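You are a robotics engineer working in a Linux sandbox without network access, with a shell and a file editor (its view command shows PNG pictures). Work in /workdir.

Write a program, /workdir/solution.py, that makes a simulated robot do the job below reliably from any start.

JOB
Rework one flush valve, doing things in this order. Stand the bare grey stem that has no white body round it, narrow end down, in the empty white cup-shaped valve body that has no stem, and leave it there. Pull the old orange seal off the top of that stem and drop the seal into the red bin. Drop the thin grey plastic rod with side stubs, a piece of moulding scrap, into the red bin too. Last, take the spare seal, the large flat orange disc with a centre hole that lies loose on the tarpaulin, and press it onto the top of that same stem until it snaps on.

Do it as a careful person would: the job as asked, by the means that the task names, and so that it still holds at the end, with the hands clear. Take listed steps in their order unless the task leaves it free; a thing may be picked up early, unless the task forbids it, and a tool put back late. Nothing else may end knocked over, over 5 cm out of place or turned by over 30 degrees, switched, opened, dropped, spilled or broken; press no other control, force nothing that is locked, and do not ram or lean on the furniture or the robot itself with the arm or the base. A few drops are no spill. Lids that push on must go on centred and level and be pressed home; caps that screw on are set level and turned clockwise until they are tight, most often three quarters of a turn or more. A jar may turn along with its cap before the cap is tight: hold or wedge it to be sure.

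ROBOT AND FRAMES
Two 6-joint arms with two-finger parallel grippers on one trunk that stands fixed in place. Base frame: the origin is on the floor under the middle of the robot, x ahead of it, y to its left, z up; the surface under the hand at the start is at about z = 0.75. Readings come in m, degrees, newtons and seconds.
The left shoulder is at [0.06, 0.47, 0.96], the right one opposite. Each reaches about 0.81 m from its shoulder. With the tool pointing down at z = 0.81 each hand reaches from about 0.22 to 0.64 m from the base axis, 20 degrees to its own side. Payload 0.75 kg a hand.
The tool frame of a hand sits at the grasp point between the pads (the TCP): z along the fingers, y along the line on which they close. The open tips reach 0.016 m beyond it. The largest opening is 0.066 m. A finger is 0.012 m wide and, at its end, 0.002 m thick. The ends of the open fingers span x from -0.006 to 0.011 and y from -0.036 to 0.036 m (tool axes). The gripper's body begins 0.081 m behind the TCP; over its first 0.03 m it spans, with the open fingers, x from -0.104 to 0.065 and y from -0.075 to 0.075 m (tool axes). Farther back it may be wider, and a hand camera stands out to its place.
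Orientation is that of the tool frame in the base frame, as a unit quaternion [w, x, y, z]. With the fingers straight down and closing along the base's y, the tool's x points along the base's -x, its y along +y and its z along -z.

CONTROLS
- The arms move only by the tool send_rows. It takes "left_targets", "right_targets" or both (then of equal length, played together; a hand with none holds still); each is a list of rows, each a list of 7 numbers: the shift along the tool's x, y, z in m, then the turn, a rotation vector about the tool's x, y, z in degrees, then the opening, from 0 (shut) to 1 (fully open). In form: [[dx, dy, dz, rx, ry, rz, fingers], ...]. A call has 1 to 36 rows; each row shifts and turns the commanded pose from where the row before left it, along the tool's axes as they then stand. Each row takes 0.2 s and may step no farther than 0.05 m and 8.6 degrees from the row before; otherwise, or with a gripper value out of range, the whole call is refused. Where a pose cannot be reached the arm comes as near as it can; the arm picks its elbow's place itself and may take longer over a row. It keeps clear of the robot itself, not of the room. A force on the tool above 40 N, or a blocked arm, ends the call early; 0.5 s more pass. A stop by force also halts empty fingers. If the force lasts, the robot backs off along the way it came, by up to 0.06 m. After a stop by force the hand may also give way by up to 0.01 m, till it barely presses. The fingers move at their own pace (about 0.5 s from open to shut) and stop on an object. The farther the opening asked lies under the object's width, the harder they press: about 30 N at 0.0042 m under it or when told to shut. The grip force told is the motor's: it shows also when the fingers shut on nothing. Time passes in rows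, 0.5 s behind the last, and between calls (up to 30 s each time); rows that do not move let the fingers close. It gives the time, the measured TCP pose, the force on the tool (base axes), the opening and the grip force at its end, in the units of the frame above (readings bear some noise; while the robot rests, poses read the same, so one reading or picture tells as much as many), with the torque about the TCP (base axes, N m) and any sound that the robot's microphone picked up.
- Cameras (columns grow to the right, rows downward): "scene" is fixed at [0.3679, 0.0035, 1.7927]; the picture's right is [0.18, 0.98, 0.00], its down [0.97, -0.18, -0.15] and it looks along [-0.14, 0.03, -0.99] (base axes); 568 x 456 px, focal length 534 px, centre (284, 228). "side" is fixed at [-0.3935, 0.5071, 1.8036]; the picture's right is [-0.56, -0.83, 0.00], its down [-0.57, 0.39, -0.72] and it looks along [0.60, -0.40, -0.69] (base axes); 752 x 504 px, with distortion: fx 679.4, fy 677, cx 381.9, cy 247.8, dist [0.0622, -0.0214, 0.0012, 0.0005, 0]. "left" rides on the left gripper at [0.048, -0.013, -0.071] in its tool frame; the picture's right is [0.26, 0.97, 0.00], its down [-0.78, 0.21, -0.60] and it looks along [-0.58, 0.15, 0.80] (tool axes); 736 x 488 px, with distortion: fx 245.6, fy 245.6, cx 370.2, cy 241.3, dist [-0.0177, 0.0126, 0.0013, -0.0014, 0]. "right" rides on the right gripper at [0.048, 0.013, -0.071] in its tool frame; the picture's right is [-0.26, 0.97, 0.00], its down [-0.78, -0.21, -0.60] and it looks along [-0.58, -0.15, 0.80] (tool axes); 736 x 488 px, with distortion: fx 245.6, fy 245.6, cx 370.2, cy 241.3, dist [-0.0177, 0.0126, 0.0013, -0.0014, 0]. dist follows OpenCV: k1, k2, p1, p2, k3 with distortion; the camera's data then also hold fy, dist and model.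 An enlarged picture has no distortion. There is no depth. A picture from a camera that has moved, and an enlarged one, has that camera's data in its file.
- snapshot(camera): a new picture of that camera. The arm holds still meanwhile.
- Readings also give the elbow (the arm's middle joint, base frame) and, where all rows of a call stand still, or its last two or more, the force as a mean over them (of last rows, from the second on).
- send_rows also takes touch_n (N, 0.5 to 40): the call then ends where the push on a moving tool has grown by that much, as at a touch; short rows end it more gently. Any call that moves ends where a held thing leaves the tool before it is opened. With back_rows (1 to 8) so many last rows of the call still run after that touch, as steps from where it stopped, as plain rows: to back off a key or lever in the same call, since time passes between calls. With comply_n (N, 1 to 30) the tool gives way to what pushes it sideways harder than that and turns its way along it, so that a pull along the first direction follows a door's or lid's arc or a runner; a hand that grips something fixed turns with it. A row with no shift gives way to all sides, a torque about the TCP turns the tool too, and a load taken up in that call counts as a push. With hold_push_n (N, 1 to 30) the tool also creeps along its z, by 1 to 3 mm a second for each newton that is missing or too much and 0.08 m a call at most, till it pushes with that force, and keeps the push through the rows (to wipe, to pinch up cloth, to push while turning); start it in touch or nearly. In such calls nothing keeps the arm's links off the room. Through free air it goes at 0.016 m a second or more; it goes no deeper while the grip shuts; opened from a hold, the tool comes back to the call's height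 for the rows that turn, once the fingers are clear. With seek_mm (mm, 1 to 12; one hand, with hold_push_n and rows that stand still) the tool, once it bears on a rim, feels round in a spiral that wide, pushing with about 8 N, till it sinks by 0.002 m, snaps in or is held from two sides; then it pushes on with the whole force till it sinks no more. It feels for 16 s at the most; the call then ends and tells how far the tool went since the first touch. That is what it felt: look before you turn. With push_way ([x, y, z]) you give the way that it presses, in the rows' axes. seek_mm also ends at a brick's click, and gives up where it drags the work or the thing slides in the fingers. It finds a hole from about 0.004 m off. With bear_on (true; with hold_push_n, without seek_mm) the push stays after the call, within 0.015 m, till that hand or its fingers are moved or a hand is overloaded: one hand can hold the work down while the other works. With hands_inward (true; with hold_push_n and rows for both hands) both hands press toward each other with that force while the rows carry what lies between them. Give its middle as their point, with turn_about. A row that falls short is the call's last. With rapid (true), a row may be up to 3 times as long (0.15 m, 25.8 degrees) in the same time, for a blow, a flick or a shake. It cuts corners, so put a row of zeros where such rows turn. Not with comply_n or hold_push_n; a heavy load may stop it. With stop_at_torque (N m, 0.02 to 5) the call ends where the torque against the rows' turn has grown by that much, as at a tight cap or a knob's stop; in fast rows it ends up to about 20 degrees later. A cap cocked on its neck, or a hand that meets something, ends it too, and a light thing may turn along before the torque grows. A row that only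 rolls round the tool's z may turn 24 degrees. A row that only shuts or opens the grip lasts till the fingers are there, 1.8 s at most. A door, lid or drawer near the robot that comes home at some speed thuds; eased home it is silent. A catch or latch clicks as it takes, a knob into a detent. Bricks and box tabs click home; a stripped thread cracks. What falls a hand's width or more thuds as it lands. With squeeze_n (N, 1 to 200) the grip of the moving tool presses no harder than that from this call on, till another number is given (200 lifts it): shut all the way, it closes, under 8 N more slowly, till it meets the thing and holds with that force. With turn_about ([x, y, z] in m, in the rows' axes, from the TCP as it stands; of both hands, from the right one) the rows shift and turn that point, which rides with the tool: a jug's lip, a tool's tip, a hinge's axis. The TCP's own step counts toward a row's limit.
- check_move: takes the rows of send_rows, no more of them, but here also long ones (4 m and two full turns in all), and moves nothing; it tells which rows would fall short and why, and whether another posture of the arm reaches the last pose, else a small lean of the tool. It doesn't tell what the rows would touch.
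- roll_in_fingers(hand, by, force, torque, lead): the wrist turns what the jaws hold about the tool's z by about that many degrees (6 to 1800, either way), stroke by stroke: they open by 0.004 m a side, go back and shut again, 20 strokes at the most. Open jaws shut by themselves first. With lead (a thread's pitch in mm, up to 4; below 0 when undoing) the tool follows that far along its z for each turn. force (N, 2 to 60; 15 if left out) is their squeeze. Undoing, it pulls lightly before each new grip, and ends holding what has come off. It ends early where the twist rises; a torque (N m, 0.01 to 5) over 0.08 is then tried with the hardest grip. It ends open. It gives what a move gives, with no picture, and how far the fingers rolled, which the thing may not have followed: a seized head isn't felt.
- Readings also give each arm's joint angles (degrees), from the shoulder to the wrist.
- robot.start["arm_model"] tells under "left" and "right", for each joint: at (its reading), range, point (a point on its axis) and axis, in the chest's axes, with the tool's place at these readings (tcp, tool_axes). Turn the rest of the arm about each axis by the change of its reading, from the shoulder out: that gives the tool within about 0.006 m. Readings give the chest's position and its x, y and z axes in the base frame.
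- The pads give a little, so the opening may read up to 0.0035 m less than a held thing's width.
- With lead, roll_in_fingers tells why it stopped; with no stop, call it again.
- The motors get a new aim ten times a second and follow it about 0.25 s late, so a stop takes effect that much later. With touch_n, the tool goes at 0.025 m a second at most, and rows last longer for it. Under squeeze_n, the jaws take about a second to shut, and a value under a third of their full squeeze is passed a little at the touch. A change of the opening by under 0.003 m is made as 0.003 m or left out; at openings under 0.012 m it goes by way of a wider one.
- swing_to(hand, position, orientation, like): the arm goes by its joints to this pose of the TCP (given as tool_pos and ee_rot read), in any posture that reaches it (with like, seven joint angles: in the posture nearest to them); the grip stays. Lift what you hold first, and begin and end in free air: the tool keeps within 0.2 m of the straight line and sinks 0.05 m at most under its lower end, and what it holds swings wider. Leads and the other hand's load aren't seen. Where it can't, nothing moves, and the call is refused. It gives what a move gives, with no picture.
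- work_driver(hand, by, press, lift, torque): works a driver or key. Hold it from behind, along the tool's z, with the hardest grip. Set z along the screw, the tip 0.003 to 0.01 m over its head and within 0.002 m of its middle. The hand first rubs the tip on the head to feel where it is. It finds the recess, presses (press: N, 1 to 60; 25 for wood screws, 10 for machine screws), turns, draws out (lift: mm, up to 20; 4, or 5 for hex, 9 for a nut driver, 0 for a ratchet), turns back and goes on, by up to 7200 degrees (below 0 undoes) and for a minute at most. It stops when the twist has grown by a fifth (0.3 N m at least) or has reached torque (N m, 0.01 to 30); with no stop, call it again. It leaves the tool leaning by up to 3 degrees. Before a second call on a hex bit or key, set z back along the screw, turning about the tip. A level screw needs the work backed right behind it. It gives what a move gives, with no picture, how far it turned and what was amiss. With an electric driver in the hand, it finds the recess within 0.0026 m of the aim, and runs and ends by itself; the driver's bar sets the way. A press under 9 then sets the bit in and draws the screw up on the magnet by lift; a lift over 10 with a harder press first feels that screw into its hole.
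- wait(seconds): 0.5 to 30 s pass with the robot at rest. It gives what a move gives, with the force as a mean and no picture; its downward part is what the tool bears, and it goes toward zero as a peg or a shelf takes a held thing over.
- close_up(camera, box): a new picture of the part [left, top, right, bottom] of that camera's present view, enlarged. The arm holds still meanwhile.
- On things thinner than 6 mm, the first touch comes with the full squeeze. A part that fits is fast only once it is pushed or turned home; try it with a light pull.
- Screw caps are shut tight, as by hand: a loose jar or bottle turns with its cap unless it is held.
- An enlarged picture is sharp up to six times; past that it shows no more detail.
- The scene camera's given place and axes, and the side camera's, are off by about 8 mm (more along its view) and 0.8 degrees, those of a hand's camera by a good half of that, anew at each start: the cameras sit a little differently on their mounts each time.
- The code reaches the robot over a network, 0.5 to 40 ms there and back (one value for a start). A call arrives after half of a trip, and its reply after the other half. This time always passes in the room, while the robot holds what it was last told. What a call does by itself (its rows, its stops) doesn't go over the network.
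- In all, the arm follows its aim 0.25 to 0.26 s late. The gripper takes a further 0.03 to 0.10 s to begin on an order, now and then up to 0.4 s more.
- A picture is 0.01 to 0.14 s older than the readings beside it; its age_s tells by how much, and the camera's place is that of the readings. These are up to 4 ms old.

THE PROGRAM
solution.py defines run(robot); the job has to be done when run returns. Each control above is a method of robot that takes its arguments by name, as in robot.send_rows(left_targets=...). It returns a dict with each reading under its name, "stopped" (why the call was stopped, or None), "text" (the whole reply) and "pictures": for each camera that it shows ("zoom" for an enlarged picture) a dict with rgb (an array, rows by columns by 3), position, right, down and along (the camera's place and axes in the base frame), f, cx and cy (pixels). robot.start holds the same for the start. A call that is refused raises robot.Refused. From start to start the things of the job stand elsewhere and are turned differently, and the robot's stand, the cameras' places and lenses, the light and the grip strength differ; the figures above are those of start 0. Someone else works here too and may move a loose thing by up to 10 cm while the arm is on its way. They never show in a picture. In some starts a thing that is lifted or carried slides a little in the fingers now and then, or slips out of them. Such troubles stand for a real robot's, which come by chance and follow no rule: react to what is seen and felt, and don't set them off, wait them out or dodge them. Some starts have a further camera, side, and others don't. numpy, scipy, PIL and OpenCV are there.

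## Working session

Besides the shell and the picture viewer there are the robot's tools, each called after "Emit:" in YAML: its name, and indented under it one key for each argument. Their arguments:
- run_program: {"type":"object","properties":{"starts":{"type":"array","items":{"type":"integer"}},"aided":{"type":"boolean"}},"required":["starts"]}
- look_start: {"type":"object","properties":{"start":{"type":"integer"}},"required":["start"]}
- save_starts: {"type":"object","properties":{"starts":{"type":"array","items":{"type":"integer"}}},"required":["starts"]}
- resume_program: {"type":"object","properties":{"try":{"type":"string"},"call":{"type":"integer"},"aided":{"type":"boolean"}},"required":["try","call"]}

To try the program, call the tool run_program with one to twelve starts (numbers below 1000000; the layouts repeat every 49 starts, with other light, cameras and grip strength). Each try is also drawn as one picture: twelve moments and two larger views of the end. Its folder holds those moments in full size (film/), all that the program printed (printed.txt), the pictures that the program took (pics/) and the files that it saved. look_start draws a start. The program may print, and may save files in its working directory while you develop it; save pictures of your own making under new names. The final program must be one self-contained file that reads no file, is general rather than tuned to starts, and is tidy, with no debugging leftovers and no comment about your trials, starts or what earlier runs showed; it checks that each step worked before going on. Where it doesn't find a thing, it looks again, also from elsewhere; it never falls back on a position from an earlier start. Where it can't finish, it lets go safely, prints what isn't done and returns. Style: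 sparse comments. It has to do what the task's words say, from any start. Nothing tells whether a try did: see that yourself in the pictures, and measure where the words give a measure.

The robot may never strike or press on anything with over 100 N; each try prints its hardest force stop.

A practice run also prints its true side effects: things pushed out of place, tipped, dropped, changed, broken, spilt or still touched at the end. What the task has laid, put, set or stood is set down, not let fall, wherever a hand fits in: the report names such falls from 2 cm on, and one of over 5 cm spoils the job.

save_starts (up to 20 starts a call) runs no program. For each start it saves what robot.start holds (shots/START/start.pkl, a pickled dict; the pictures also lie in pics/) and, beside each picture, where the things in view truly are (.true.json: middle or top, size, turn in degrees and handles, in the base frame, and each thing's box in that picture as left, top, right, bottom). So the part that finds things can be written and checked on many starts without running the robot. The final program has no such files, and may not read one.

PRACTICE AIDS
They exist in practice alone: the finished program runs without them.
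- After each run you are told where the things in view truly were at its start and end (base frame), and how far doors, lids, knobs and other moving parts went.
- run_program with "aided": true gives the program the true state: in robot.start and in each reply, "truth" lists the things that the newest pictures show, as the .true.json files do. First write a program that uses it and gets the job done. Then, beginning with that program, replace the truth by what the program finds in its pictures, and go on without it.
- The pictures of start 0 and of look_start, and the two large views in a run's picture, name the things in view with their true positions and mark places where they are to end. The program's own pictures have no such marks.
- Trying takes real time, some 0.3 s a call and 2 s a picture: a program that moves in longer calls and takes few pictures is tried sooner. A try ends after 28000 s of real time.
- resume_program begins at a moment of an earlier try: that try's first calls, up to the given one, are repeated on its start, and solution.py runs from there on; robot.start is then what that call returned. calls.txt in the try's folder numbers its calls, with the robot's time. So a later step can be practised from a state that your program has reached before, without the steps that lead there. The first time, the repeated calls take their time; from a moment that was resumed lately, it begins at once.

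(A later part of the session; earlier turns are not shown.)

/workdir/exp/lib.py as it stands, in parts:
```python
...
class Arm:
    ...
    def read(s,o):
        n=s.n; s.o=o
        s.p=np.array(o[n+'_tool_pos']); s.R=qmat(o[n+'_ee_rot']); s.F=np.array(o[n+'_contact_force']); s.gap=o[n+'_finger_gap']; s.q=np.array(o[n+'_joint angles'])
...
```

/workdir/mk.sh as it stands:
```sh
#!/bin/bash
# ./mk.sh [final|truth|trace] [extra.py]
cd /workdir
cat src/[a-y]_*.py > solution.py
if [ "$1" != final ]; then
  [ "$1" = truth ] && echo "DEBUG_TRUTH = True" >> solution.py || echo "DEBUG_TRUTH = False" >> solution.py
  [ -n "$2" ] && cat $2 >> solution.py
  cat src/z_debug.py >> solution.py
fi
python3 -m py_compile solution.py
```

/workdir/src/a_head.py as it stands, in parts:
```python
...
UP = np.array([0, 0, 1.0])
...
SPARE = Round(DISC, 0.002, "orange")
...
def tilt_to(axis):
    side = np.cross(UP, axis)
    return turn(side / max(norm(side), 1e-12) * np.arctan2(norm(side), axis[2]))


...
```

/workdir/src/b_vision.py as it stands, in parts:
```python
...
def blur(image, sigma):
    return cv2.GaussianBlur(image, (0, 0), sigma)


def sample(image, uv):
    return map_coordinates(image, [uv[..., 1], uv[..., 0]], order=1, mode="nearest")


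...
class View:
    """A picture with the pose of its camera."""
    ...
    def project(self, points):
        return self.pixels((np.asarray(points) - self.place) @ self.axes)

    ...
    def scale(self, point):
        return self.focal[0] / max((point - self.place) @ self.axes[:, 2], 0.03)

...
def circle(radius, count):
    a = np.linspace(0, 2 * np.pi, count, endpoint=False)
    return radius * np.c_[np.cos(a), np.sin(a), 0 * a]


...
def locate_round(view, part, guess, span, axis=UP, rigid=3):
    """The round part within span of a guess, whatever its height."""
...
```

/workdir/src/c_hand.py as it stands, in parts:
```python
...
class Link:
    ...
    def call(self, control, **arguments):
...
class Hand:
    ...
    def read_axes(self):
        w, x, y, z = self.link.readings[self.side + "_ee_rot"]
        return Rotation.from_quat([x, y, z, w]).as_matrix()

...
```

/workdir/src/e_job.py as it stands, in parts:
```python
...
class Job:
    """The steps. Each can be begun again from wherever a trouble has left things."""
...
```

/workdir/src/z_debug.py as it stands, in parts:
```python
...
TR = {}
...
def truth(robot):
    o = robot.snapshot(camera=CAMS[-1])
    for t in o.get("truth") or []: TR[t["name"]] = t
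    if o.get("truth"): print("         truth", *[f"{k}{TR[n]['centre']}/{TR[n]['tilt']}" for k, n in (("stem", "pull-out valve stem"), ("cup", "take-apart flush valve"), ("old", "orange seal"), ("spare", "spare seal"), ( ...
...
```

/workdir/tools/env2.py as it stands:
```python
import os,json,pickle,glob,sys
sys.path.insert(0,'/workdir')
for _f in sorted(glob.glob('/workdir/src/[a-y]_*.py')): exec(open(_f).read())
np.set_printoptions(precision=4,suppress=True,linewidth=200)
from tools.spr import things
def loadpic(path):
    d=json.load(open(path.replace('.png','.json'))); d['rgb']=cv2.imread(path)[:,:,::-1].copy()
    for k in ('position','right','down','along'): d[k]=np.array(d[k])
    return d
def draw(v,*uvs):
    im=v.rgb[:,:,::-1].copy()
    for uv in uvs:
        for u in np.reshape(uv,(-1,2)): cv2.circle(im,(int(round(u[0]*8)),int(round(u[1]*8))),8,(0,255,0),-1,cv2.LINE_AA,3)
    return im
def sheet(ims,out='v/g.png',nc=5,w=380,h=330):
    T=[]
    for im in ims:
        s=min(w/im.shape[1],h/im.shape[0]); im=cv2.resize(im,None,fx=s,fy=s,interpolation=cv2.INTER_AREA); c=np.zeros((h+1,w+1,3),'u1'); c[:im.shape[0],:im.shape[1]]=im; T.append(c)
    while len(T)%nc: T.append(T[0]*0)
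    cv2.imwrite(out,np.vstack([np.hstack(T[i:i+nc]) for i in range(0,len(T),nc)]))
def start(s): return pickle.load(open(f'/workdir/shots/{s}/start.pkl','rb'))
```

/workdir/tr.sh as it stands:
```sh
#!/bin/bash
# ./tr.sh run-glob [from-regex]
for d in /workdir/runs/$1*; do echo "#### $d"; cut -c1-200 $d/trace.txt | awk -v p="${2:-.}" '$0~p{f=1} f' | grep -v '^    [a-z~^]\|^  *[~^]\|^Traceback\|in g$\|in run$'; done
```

View /workdir/v/g.png

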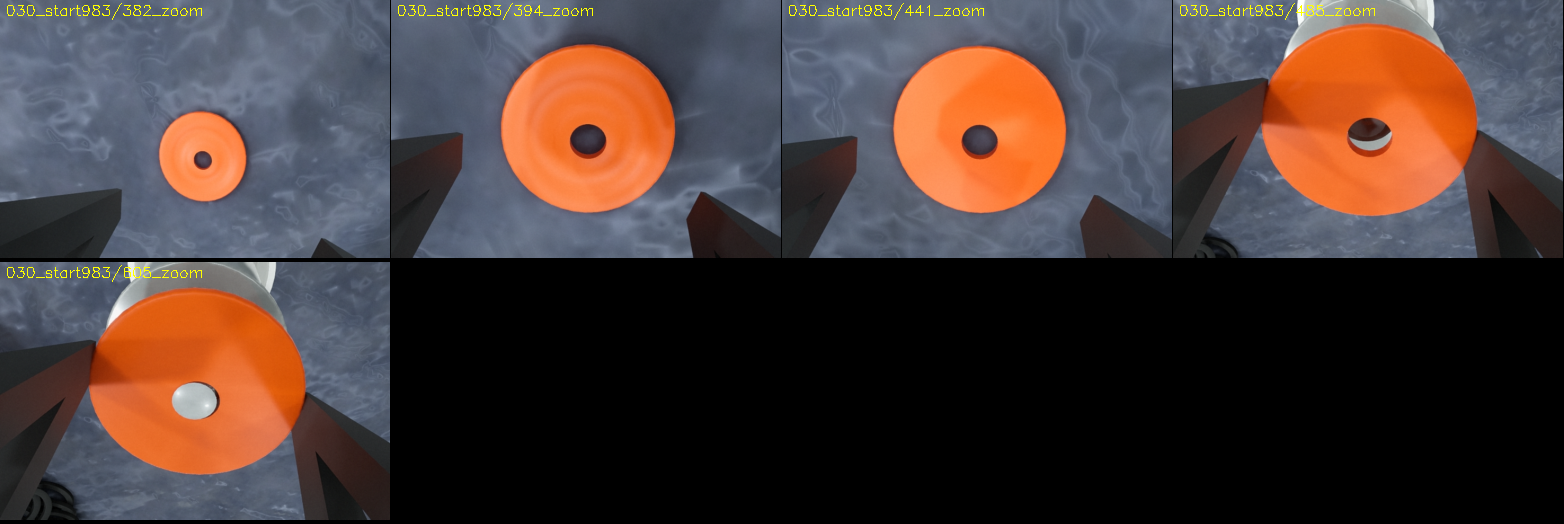

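```bash
cd /workdir && grep " 458.9 s" runs/030_start983/calls.txt; ls runs/030_start983/state*; for s in 983 1000 981 996 988; do echo $s; grep -n "locate SEAL" runs/030_start$s/trace.txt | awk '$7+0>1.1 || $8+0>1.1' | cut -c1-120 | head -2; done; cat > /tmp/x1.py <<'E'
def run(robot):
    job = Job(robot); h = job.left
    job.link.call("wait", seconds=.5)
    for n in (15, 22, 30, 30):
        o = job.link.call("send_rows", left_targets=[[0]*7]*15, hold_push_n=n, push_way=[float(v) for v in h.read_axes.T @ -UP])
        print(n, h.place, h.force, o["stopped"], job.link.heard)
    for k in range(10):
        o = job.link.call("send_rows", left_targets=[[*map(float, h.read_axes.T @ (-.003 * UP)),0,0,0,0]])
        print(h.place, h.force, o["stopped"], job.link.heard)
        if o["stopped"]: break
    truth(job.link.robot); print(TR.get("spare seal"))
E
cat runs/030_start983/state_call386.txt /tmp/x1.py > /tmp/x.py; ./mk.sh truth /tmp/x.py
```

```text
564 458.9 s send_rows
565 458.9 s close_up
runs/030_start983/state_bin_seal.txt
runs/030_start983/state_bin_sprue.txt
runs/030_start983/state_call1058.txt
runs/030_start983/state_call1079.txt
runs/030_start983/state_call1099.txt
runs/030_start983/state_call386.txt
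runs/030_start983/state_call764.txt
runs/030_start983/state_prepare.txt
runs/030_start983/state_pull_seal.txt
runs/030_start983/state_slide_home.txt
runs/030_start983/state_stand_stem.txt
983
23:  39.0 L locate SEAL [0.3424 0.2207 1.1346] d [ 1.2 -1.1 -0.2] n [-0.2 -0.2] fit 0.84
177: 366.4 L locate SEAL [0.3062 0.432  1.1283] d [-0.5 -0.2 -0.2] n [-6.4  1. ] fit 0.96
1000
20:  45.9 L locate SEAL [0.3932 0.168  1.1361] d [ 0.6 -0.6 -0.3] n [-0.4  0.1] fit 0.81
107: 279.7 L locate SEAL [0.3071 0.4315 1.1266] d [-0.4 -0.9 -0.4] n [ 9.2 -1.3] fit 0.94
981
23:  40.4 L locate SEAL [0.3462 0.2713 1.1353] d [ 0.7  0.1 -0.3] n [ 0.2 -0.5] fit 0.82
152: 353.0 L locate SEAL [0.3097 0.4315 1.1279] d [-1.4  0.5 -0.1] n [-5.7  0.8] fit 0.96
996
20:  40.6 L locate SEAL [0.4421 0.218  1.1321] d [ 1.5  0.1 -0. ] n [0.2 0.2] fit 0.85
155: 384.2 L locate SEAL [0.3078 0.433  1.1272] d [-0.8 -1.   0. ] n [14.9 -2.8] fit 0.97
988
20:  42.1 L locate SEAL [0.4416 0.2258 1.1329] d [0.9 0.6 0.7] n [-0.4  0.8] fit 0.80
151: 425.3 L locate SEAL [0.3115 0.4306 1.1264] d [-0.1 -1.2 -0.4] n [-24.8   4.6] fit 0.91
```

Emit:
resume_program:
  try: "030_start983"
  call: 564
  aided: true

```text
start 983: the program ran to its end; ended at 477 s after 16 calls; force stops 2, the hardest at 40 N; side effects: spare seal is still touched; picture: runs/031_start983/film.png
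truly, at the start (base frame, m): pull-out valve stem middle [0.43, 0.08, 0.869], turned -90.0 degrees; take-apart flush valve middle [0.35, 0.22, 0.809], turned -90.0 degrees; orange seal middle [0.43, 0.08, 0.985], turned -90.0 degrees; reject bin middle [0.32, -0.17, 0.812], turned 0.0 degrees; plastic sprue middle [0.252, 0.022, 0.753], turned -112.0 degrees; rubber washer middle [0.527, -0.113, 0.79], turned 25.0 degrees; rubber washer middle [0.507, -0.136, 0.778], turned 122.0 degrees; rubber washer middle [0.538, -0.104, 0.789], turned 144.0 degrees; rubber washer middle [0.514, -0.142, 0.778], turned 87.0 degrees; rubber washer middle [0.521, -0.152, 0.779], turned 82.0 degrees; rubber washer middle [0.527, -0.16, 0.779], turned -179.0 degrees; rubber washer middle [0.536, -0.173, 0.778], turned -121.0 degrees; rubber washer middle [0.589, -0.134, 0.806], turned -51.0 degrees; rubber washer middle [0.562, -0.139, 0.774], turned -118.0 degrees; rubber washer middle [0.548, -0.183, 0.776], turned -64.0 degrees; rubber washer middle [0.562, -0.101, 0.753], turned -99.0 degrees
truly, at the end (base frame, m): pull-out valve stem middle [0.359, 0.213, 0.869], turned -85.0 degrees; take-apart flush valve middle [0.348, 0.222, 0.809], turned -95.0 degrees; orange seal middle [0.304, -0.141, 0.756], turned -108.0 degrees; reject bin middle [0.32, -0.17, 0.812], turned 0.0 degrees; plastic sprue middle [0.274, -0.08, 0.757], turned 146.0 degrees; spare seal middle [0.37, 0.203, 0.984], turned 93.0 degrees; rubber washer middle [0.538, -0.104, 0.789], turned 144.0 degrees; rubber washer middle [0.527, -0.113, 0.79], turned 25.0 degrees; rubber washer middle [0.507, -0.136, 0.778], turned 122.0 degrees; torn rubber washer middle [0.622, 0.488, 0.786], turned 17.0 degrees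; valve base middle [0.622, 0.484, 0.785], turned 17.0 degrees; rubber washer middle [0.514, -0.142, 0.778], turned 87.0 degrees; rubber washer middle [0.562, -0.101, 0.753], turned -99.0 degrees; valve base middle [0.547, -0.347, 0.784], turned 131.0 degrees; rubber washer middle [0.521, -0.152, 0.779], turned 82.0 degrees; rubber washer middle [0.589, -0.134, 0.806], turned -51.0 degrees
truly, parts that move: valve stem slides from 0 (shut) to -32 (open) mm: 1.5 at the start, -7.3 to 1.5 on the way, 1.5 at the end
{'name': 'spare seal', 'centre': [0.37, 0.203, 0.984], 'size': [0.058, 0.058, 0.004], 'yaw': 93.0, 'tilt': 173, 'foot_top_z': [0.977, 0.991]}
```

```bash
cd /workdir && cut -c1-200 runs/031_start983/trace.txt; grep -B6 "heard: snap" runs/028_start6/trace.txt runs/027_start0/trace.txt runs/026_start0/trace.txt| cut -c1-130 | tail -16;  ./tr.sh 030_start981 '== bin_sprue' | grep -v "locate SPARE\|track\|ease" | awk '/nudge/{if(!p)f=$0; l=$0; p=1; next} {if(p){print "   push", substr(f,index(f,"at")), "->", substr(l,index(l,"at")); p=0} print}' | grep "peg\|bear\|push" | cut -c1-130
```

```text
15 [0.349  0.2185 0.9998] [ 1.4 -1.2 21. ] None 
22 [0.3508 0.2167 0.999 ] [ 7.2 -5.9 29.8] None 
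 468.0   TEXT call 390 stops so far: 1, the hardest at 40 N
 468.0   TEXT call 390 stopped in row 3 (left hand): the force on the tool passed its limit at 40 N (the readings are from after the stop); the commanded pose is now the measured one
30 [0.3522 0.2167 0.9992] [-1.8  2.6 -0.8] stopped in row 3 (left hand): the force on the tool passed its limit at 40 N (the readings are from after the stop); the commanded pose is now the measured o
 469.9   TEXT call 391 stops so far: 2, the hardest at 40 N
 469.9   TEXT call 391 stopped in row 7 (left hand): the force on the tool passed its limit at 40 N (the readings are from after the stop); the commanded pose is now the measured one
30 [0.3591 0.2104 0.9992] [-2.9  3.1 -0.9] stopped in row 7 (left hand): the force on the tool passed its limit at 40 N (the readings are from after the stop); the commanded pose is now the measured o
[0.359  0.2104 0.9993] [ 1.4 -1.2  5.6] None 
[0.3602 0.2099 0.9992] [ 5.6 -4.8 10.5] None 
[0.3613 0.2083 0.9989] [ 8.7 -8.  14.9] None 
[0.3625 0.2074 0.9989] [11.  -8.3 18.2] None 
[0.363  0.207  0.9988] [10.1 -9.6 22.4] None 
[0.3632 0.2069 0.9986] [ 9.3 -8.8 23.1] None 
[0.3641 0.2061 0.9983] [10.7 -9.  24.7] None 
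[0.3643 0.206  0.9982] [ 11.3 -10.6  29.3] None 
[0.3657 0.2051 0.9979] [ 12.2 -11.3  32.3] None 
[0.3666 0.2042 0.9978] [ 13.2 -12.   34.7] None 
         truth stem[0.359, 0.213, 0.869]/7 cup[0.348, 0.222, 0.809]/0 old[0.304, -0.141, 0.756]/0 spare[0.37, 0.203, 0.984]/173 rod[0.274, -0.08, 0.757]/152
{'name': 'spare seal', 'centre': [0.37, 0.203, 0.984], 'size': [0.058, 0.058, 0.004], 'yaw': 93.0, 'tilt': 173, 'foot_top_z': [0.977, 0.991]}
runs/028_start6/trace.txt-          peg [ 0.3  0.  -3.2]
runs/028_start6/trace.txt- 320.4 L    nudge [-0. -0. -2.] at [ 344.   219.6 1000.9] F [ 1.8 -1.7  5.9]
runs/028_start6/trace.txt- 321.2 L    nudge [-0. -0. -2.] at [ 344.1  219.7 1000. ] F [ 6.  -4.9 12.1]
runs/028_start6/trace.txt- 321.9 L    nudge [-0. -0. -2.] at [344.6 219.2 999.2] F [ 7.9 -6.8 15.1]
runs/028_start6/trace.txt: 322.6 L   TEXT heard: snap
--
runs/026_start0/trace.txt-right_joint angles: [9.9, -20.9, 0.0, 95.6, -0.3, 102.0, 1.0]
runs/026_start0/trace.txt-right_elbow: [0.0091, -0.479, 1.2611]
runs/026_start0/trace.txt-left joints allow a turn about the tool's z of: [170.0, -170.0]
runs/026_start0/trace.txt-the left tool went since the first touch: [0.0031, -0.0022, -0.0039]
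runs/026_start0/trace.txt-chest position: [-0.0001, 0.0001, 0.96]
runs/026_start0/trace.txt-chest axes: [[1.0, 0.0, 0.0001], [0.0, 1.0, 0.0], [-0.0001, 0.0, 1.0]]
runs/026_start0/trace.txt:heard: snap
runs/026_start0/trace.txt-stopped in row 4 (left hand): it sank and bears again, or is held from two sides; the commanded pose is 
runs/026_start0/trace.txt- 345.3 L   TEXT the left tool went since the first touch: [0.0031, -0.0022, -0.0039]
runs/026_start0/trace.txt: 345.3 L   TEXT heard: snap
 332.3 L bear at [ 1.  -0.8  0.1] free 4.9 F [ 4.3 -2.4 10.7] off [-1.4  1.7 -6. ]
          peg [  0.6   0.5 -10. ]
          peg [ 0.5 -0.  -6. ]
 381.3 L bear at [ 1.3 -0.8 -0.2] free 4 F [ 6.4 -4.7 10.8] off [-0.5  1.1 -2.9]
          peg [-1.   0.7 -3.2]
          peg [ 0.1 -0.  -6.7]
 386.6 L bear at [ 1.2 -0.8  0. ] free 4 F [11.5 -7.  11.6] off [-1.7  1.9 -0.8]
          peg [-1.1  0.  -3.2]
          peg [ 0.1  0.  -6.5]
 398.5 L bear at [-0.1  0.3 -3. ] free 4 F [ 5.7 -1.2  8.8] off [-0.8 -0.1 -4.2]
          peg [ 1.4 -0.4 -0.2]
          peg [ 0.1 -0.  -6.4]
 409.5 L bear at [ 0.8 -1.3 -0.2] free 4 F [10.2 -9.1 10.9] off [-1.4  2.3 -0.3]
          peg [-0.8  1.  -3.1]
          peg [ 0.5  0.1 -7.2]
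 421.4 L bear at [-0.5 -0.8 -0.6] free 4 F [11.2 -9.  10.8] off [-0.2  2.8 -0.4]
          peg [-0.1  0.6 -2.7]
   push at [ 350.6  266.5 1003.9] F [ 6.9 -6.8 12.1] -> at [ 353.9  265.6 1004.2] F [ 9.1 -7.7 32.7]
          peg [ 0.5  0.3 -6. ]
 432.7 L bear at [ 2.4 -2.  -0.5] free 4 F [10.7 -9.5  9.1] off [-0.4  1.6  0.8]
          peg [-1.   1.2 -2.9]
          peg [ 0.7 -0.7 -6.7]
 438.0 L bear at [ 0.2 -0.2  0.1] free 4.3 F [12.  -8.   7.5] off [-1.   2.   3.5]
          peg [-0.1  0.1 -3.2]
   push at [ 350.5  267.3 1004.6] F [12.3 -8.3  8.4] -> at [ 353.7  265.9 1004.1] F [ 8.6 -6.6 33. ]
          peg [-0.3  0.7 -7.9]
 464.9 L bear at [ 0.  -0.3  0.8] free 4 F [ 7.4 -7.9 10.8] off [-0.2  2.7 -2.5]
          peg [-0.3  0.1 -3.2]
   push at [ 349.2  268.  1005.4] F [ 5.9 -5.9 11.3] -> at [ 353.6  266.  1004.2] F [ 9.4 -6.1 32.7]
          peg [ 0.2  0.  -5.8]
 485.1 L bear at [ 0.1 -0.5  0.8] free 4 F [ 9.2 -9.3  8.8] off [-0.6  1.8 -0.3]
          peg [-0.6  0.  -3.2]
   push at [ 347.6  268.3 1005.8] F [ 8.5 -8.3 10.8] -> at [ 351.6  265.2 1001.7] F [ 5.4 -5.4 27.6]
   push at [ 351.8  264.8 1000.9] F [ 5.1 -5.7 27.2] -> at [ 351.8  264.8 1000.9] F [ 5.1 -5.7 27.2]
```

```bash
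cd /workdir && cat > /tmp/c.py <<'E'
exec(open('tools/env2.py').read())
from tools.callpic import at
import re
ims=[]
def ridges(v,f):
    r=np.arange(.009,.0265,.0005)
    pts=f.centre+np.array([circle(x,72) for x in r])@tilt_to(f.axis).T+.00175*f.axis
    g=np.log(v.rgb.astype('f4')[...,:2].sum(2)+10)
    P=sample(blur(g,0.0004*v.scale(f.centre)),v.project(pts))
    from scipy.ndimage import gaussian_filter1d as gf
    band=P-gf(P,4,axis=0,mode='nearest'); band=gf(band,4,axis=1,mode='wrap')
    return P,band
for run in ('028_start2','028_start6','030_start981','030_start983','030_start988','030_start996','030_start1000'):
    L=[l for l in open(f'runs/{run}/trace.txt') if 'locate SPARE [' in l]
    for l in L[2::3]:
        t=float(l.split()[0]); c=np.array(re.search(r'\[(.*?)\]',l).group(1).split(),float)
        v=View(loadpic(at(run,t)[-1])); f=locate_round(v,SPARE,c,.02)
        P,b=ridges(v,f); print(run,t,round(f.fit,2),'rms %.4f med %.4f'%(b[4:-4].std(),np.median(b[4:-4].std(0))))
        im=np.clip(128+1200*(P-P.mean(0)),0,255).astype('u1'); ims.append(v.rgb[:,:,::-1]); ims.append(cv2.cvtColor(cv2.resize(im,(360,240)),cv2.COLOR_GRAY2BGR))
sheet(ims,nc=6,w=260,h=180)
E
python3 /tmp/c.py; python3 - <<'E'
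import pickle
d=pickle.load(open('/workdir/shots/0/start.pkl','rb'))
print(d['arm_model']['left']['range'])
E
```

```text
028_start2 320.4 1.0 rms 0.0049 med 0.0039
028_start6 273.6 1.0 rms 0.0098 med 0.0085
030_start981 326.4 1.0 rms 0.0086 med 0.0086
030_start983 302.5 1.0 rms 0.0076 med 0.0074
030_start983 344.3 1.0 rms 0.0021 med 0.0015
030_start988 394.6 1.0 rms 0.0092 med 0.0091
030_start996 354.8 0.95 rms 0.0104 med 0.0105
030_start1000 248.1 0.97 rms 0.0191 med 0.0182
[[-175.0, 175.0], [-104.0, 70.0], [0.0, 0.0], [2.0, 178.0], [-175.0, 175.0], [-105.0, 126.0], [-175.0, 175.0]]
```

View /workdir/v/g.png

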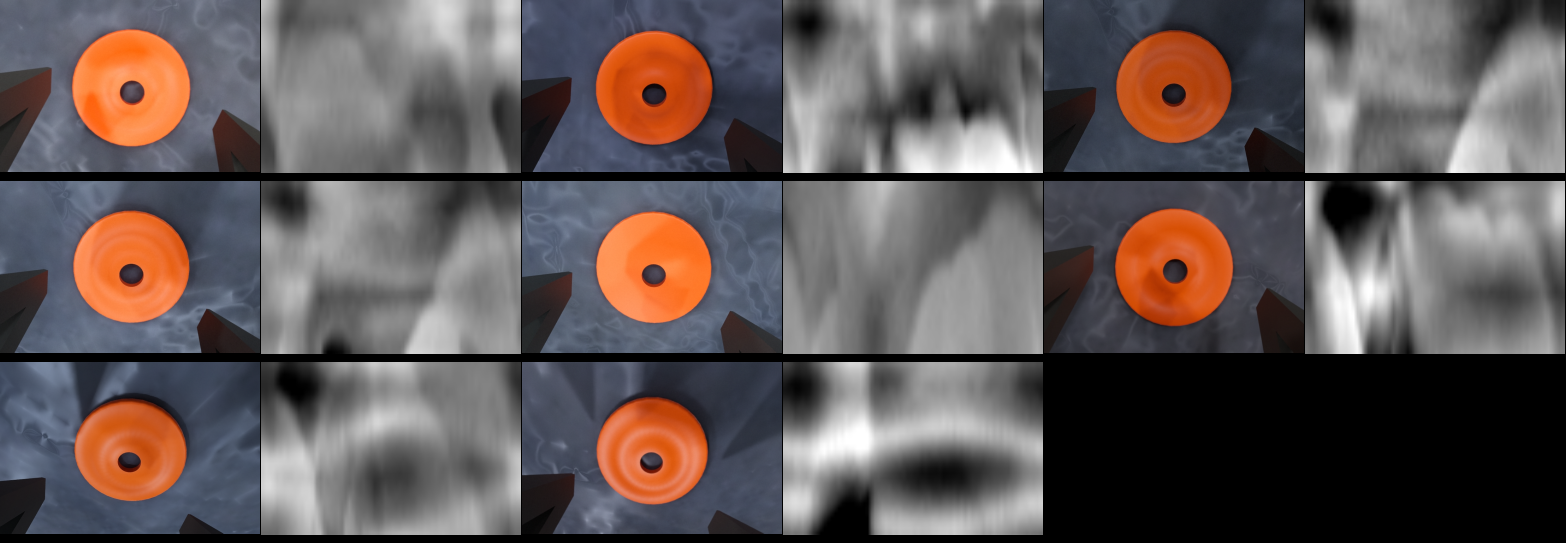

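```bash
cd /workdir && wc -l src/*.py && cat src/a_head.py src/c_hand.py
```

```text
   72 src/a_head.py
  346 src/b_vision.py
  231 src/c_hand.py
  139 src/d_plan.py
  606 src/e_job.py
  108 src/z_debug.py
 1502 total
"""Rework one flush valve: stem into its body, old seal and sprue into the bin, spare seal on."""
from collections import namedtuple
from itertools import product
from types import SimpleNamespace

import cv2
import numpy as np
from scipy.ndimage import map_coordinates
from scipy.optimize import least_squares
from scipy.spatial.transform import Rotation

UP = np.array([0, 0, 1.0])
FLAT = np.array([1, 1, 0.0])
TABLE = 0.75
BENCH = ((0.16, -0.42), (0.76, 0.50))

# Round parts: outline as (radius, height) about a centre, that centre's height, and colour.
Round = namedtuple("Round", "outline height paint")
DISC = ((0.0283, 0.00175), (0.029, 0.0009), (0.029, -0.0009), (0.0283, -0.00175))
SEAL = Round(DISC, 0.235, "orange")
SEAL_FROM_BELOW = Round(DISC, 0.235, "red")
SPARE = Round(DISC, 0.002, "orange")
FLANGE = Round(((0.029, 0), (0.0295, -0.001), (0.0295, -0.003)), 0.212, "pale")
CUP = Round(((0.0385, 0), (0.039, -0.001), (0.039, -0.012), (0.0328, -0.013), (0.0328, -0.105),
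             (0.025, -0.118)), 0.118, "pale")
SEAL_THICKNESS, PEG_RADIUS = 0.0035, 0.006
SPRUE_LENGTH, SPRUE_RADIUS = 0.099, 0.003
BIN_SIZE = np.array([0.20, 0.26, 0.125])


class Trouble(Exception):
    """A step did not go as it should."""


def need(found, trouble):
    if not found:
        raise Trouble(trouble)
    return found


def first(things):
    return next(iter(things), None)


def norm(v):
    return float(np.linalg.norm(v))


def unit(v):
    return np.asarray(v, float) / np.linalg.norm(v)


def turn(rotvec):
    return Rotation.from_rotvec(rotvec).as_matrix()


def rotvec(matrix):
    return Rotation.from_matrix(matrix).as_rotvec()


def bearing(angle):
    return np.array([np.cos(angle), np.sin(angle), 0])


def tilt_to(axis):
    side = np.cross(UP, axis)
    return turn(side / max(norm(side), 1e-12) * np.arctan2(norm(side), axis[2]))


def degrees_between(a, b):
    return np.degrees(np.arccos(np.clip(unit(a) @ unit(b), -1, 1)))


# ---------------------------------------------------------------- moving

UPPER_ARM, FOREARM, WRIST, CRANK = 0.3058, 0.30, 0.20, 11.23
STRETCH = 0.57
PAD = np.array([0.003, 0, 0])
TIP, FULL_GAP = 0.016, 0.066


def tool(heading, pitch):
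    """Tool axes that lean from straight down toward a heading (radians) by pitch (degrees)."""
    return turn(heading * UP) @ turn([0, -np.radians(pitch), 0]) @ np.diag([-1.0, 1, -1])


def posture(shoulder, place, axes):
    """Where elbow and wrist lie for a tool pose, and how far the arm is stretched and bent."""
    wrist = place - WRIST * axes[:, 2]
    span = wrist - shoulder
    out, stretch = unit(span * FLAT), norm(span)
    cosine = (stretch ** 2 + UPPER_ARM ** 2 - FOREARM ** 2) / (2 * stretch * UPPER_ARM)
    upper = np.arctan2(span @ out, span[2]) - np.arccos(min(cosine, 1))
    elbow = shoulder + UPPER_ARM * (np.sin(upper) * out + np.cos(upper) * UP)
    hinge = np.cross(wrist - elbow, axes[:, 2])
    return SimpleNamespace(
        wrist=wrist, elbow=elbow, stretch=stretch, heading=np.arctan2(out[1], out[0]),
        upper=np.degrees(upper), lower=degrees_between(wrist - elbow, UP),
        bend=degrees_between(wrist - elbow, axes[:, 2]),
        twist=degrees_between(hinge, np.cross(UP, out)), roll=degrees_between(hinge, axes[:, 1]))


class Link:
    """Calls the robot, and keeps its newest readings and the sounds that it has heard."""

    def __init__(self, robot):
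        self.robot, self.readings, self.heard = robot, robot.start, ""

    def call(self, control, **arguments):
        try:
            reply = getattr(self.robot, control)(**arguments)
        except self.robot.Refused as refusal:
            raise Trouble(f"{control} was refused: {refusal}") from None
        if "left_tool_pos" in reply:
            self.readings = reply
        self.heard += "".join(line for line in reply["text"].splitlines() if line.startswith("heard"))
        return reply

    def snapshot(self, camera):
        return self.call("snapshot", camera=camera)["pictures"][camera]

    def close_up(self, camera, box):
        return self.call("close_up", camera=camera, box=[int(edge) for edge in box])["pictures"]["zoom"]


class Hand:
    """One arm. Its joints stick and sag, so exact moves go in short steps against the readings."""

    def __init__(self, link, side):
        self.link, self.side = link, side
        start = link.robot.start
        self.shoulder = np.add(start["chest position"], start["arm_model"][side]["point"][1])
        self.picture = start["pictures"][side]
        self.aim, self.aim_axes = self.place, self.read_axes
        self.opening = min(1.0, self.gap / FULL_GAP)
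        self.lean = np.eye(3)
        camera = View(self.picture)
        self.mount = SimpleNamespace(axes=self.axes.T @ camera.axes, fit=0,
                                     place=self.axes.T @ (camera.place - self.place))

    @property
    def place(self):
        return np.array(self.link.readings[self.side + "_tool_pos"])

    @property
    def force(self):
        return np.array(self.link.readings[self.side + "_contact_force"])

    @property
    def gap(self):
        return self.link.readings[self.side + "_finger_gap"]

    @property
    def read_axes(self):
        w, x, y, z = self.link.readings[self.side + "_ee_rot"]
        return Rotation.from_quat([x, y, z, w]).as_matrix()

    @property
    def axes(self):
        """The true tool axes: the read ones, put right by what the camera saw of level things."""
        return self.lean @ self.read_axes

    @property
    def holding(self):
        return self.opening == 0 and self.gap > 0.001

    def heading(self, point):
        return np.arctan2(point[1] - self.shoulder[1], point[0] - self.shoulder[0])

    def stretch(self, place, axes):
        return posture(self.shoulder, place, axes).stretch

    def check(self, reply):
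        if reply["stopped"]:
            self.aim, self.aim_axes = self.place, self.read_axes
            raise Trouble(f"the {self.side} arm stopped: {reply['stopped']}")

    def send(self, rows):
        for k in range(0, len(rows), 36):
            self.check(self.link.call("send_rows", **{self.side + "_targets": rows[k:k + 36]}))

    def command(self, aim, aim_axes, step=0.03):
        shift, spin = aim - self.aim, rotvec(self.aim_axes.T @ aim_axes)
        count = int(max(norm(shift) / step, np.degrees(norm(spin)) / 6)) + 1
        rows = []
        for _ in range(count):
            rows.append([*map(float, self.aim_axes.T @ shift / count),
                         *map(float, np.degrees(spin) / count), float(self.opening)])
            self.aim_axes = self.aim_axes @ turn(spin / count)
        self.aim = np.array(aim, float)
        self.send(rows)

    def move(self, place, axes=None, step=0.03):
        self.command(place, self.aim_axes if axes is None else self.lean.T @ axes, step)

    def nudge(self, shift, axes=None):
        spin = np.zeros(3) if axes is None else rotvec(axes @ self.axes.T)
        self.command(self.aim + shift, turn(0.6 * spin) @ self.aim_axes, 0.012)
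        if norm(self.aim - self.place) > 0.075:
            raise Trouble(f"the {self.side} arm does not follow")

    def track(self, place, axes, step=0.008, slack=0.0012):
        """Follow a straight line in steps and come to rest within slack of its end."""
        start = self.place
        count = int(norm(place - start) / step) + 1
        for i in range(1, count + 16):
            error = start + (place - start) * min(1, i / count) - self.place
            if i > count:
                near = abs(error) < slack
                if near.all() and norm(rotvec(axes @ self.axes.T)) < 0.012:
                    return
                error = error * np.where(near, 0.4, 1)
            self.nudge(error, axes)

    def bear_down(self, contact, axes, force, until=None):
        """Sink onto what lies at the contact point and push; returns the unloaded force reading."""
        free = self.force[2]
        for _ in range(60):
            height = self.place[2] - contact[2]
            if height > 0.006:
                free = max(free, self.force[2]) if self.force[2] < 16 else free
            free = max(free, 4)
            if self.force[2] > free + force or norm(self.force) > 37 or (until and until in self.link.heard):
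                return free
            if height < -0.025:
                break
            steer = 0.7 if self.force[2] < free + 3 else 0
            self.nudge(steer * (contact - self.place) * FLAT - np.clip(height / 3, 0.002, 0.008) * UP,
                       axes if steer else None)
        raise Trouble("nothing was felt under the hand")

    def push(self, force, until):
        """Press straight down till a sound is heard or the force reads this much."""
        for _ in range(30):
            if until in self.link.heard or self.force[2] > force or norm(self.force) > 37:
                return
            self.nudge(-0.002 * UP)

    def ease(self, rest=6):
        """Take a downward push off without lifting."""
        for _ in range(20):
            if self.force[2] < rest:
                return
            self.nudge(np.clip(0.0004 * self.force[2], 0.002, 0.008) * UP)

    def swing(self, place, axes):
        """Go by the joints, which may carry the wrist through its straight position."""
        axes = self.lean.T @ axes
        arm = posture(self.shoulder, place, axes)
        like = [np.degrees(arm.heading) * (-1 if self.side == "left" else 1), arm.upper - CRANK, 0,
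                arm.lower - arm.upper + CRANK, 0, degrees_between(axes[:, 2], UP) - arm.lower, 0]
        x, y, z, w = map(float, Rotation.from_matrix(axes).as_quat())
        reply = self.link.call("swing_to", hand=self.side, position=[*map(float, place)],
                               orientation=[w, x, y, z], like=[*map(float, like)])
        self.aim, self.aim_axes = np.array(place), axes
        self.check(reply)

    def fingers(self, opening):
        self.opening = opening
        self.send([[0, 0, 0, 0, 0, 0, float(opening)]] * 4)

    def view(self, picture, place=None, axes=None):
        place, axes = (self.place, self.axes) if place is None else (place, axes)
        return View(picture, axes @ self.mount.axes, place + axes @ self.mount.place)

    def look(self):
        return self.view(self.link.snapshot(self.side))

    def zoom(self, point, radius):
        whole = self.view(self.picture)
        ray = unit(point - whole.place)
        across = unit(np.cross(ray, whole.axes[:, 1]))
        a = np.linspace(0, 2 * np.pi, 13)[:, None]
        uv = whole.project(point + radius * (np.cos(a) * across + np.sin(a) * np.cross(ray, across)))
        low = np.clip(uv.min(0), 0, whole.size - 40)
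        high = np.clip(uv.max(0), low + 40, whole.size)
        return self.view(self.link.close_up(self.side, (*low, *high)))

    def locate(self, part, guess, span, least=0.6, axis=UP, tilt="level"):
        """A round part near the guess. Its tilt is "known", "free", or "level" and so shows the hand's lean."""
        depth = part.outline[-1][1]
        view = self.zoom(guess + 0.35 * depth * UP, span + part.outline[1][0] - 0.2 * depth + 0.003)
        found = locate_round(view, part, guess, span, axis, {"known": 5, "level": 3, "free": 0}[tilt])
        if found is None or found.fit < least or degrees_between(found.axis, axis) > (30 if tilt == "free" else 9):
            return None
        found.view = view
        if tilt == "level":
            correction = tilt_to(found.axis).T
            self.lean = correction @ self.lean
            found.centre = self.place + correction @ (found.centre - self.place)
        return found

    def calibrate(self):
        left, top = self.picture["cx"] - (140 if self.side == "left" else 160), self.picture["cy"] - 141
        views, gaps = [], []
        for opening in (0.3, 1):
            self.fingers(opening)
            view = View(self.link.close_up(self.side, (left, top, left + 300, top + 200)))
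            view.axes, view.place = self.read_axes.T @ view.axes, self.read_axes.T @ (view.place - self.place)
            views.append(view)
            gaps.append(self.gap)
        self.mount = max(self.mount, fit_mount(views, gaps), key=lambda mount: mount.fit)
```

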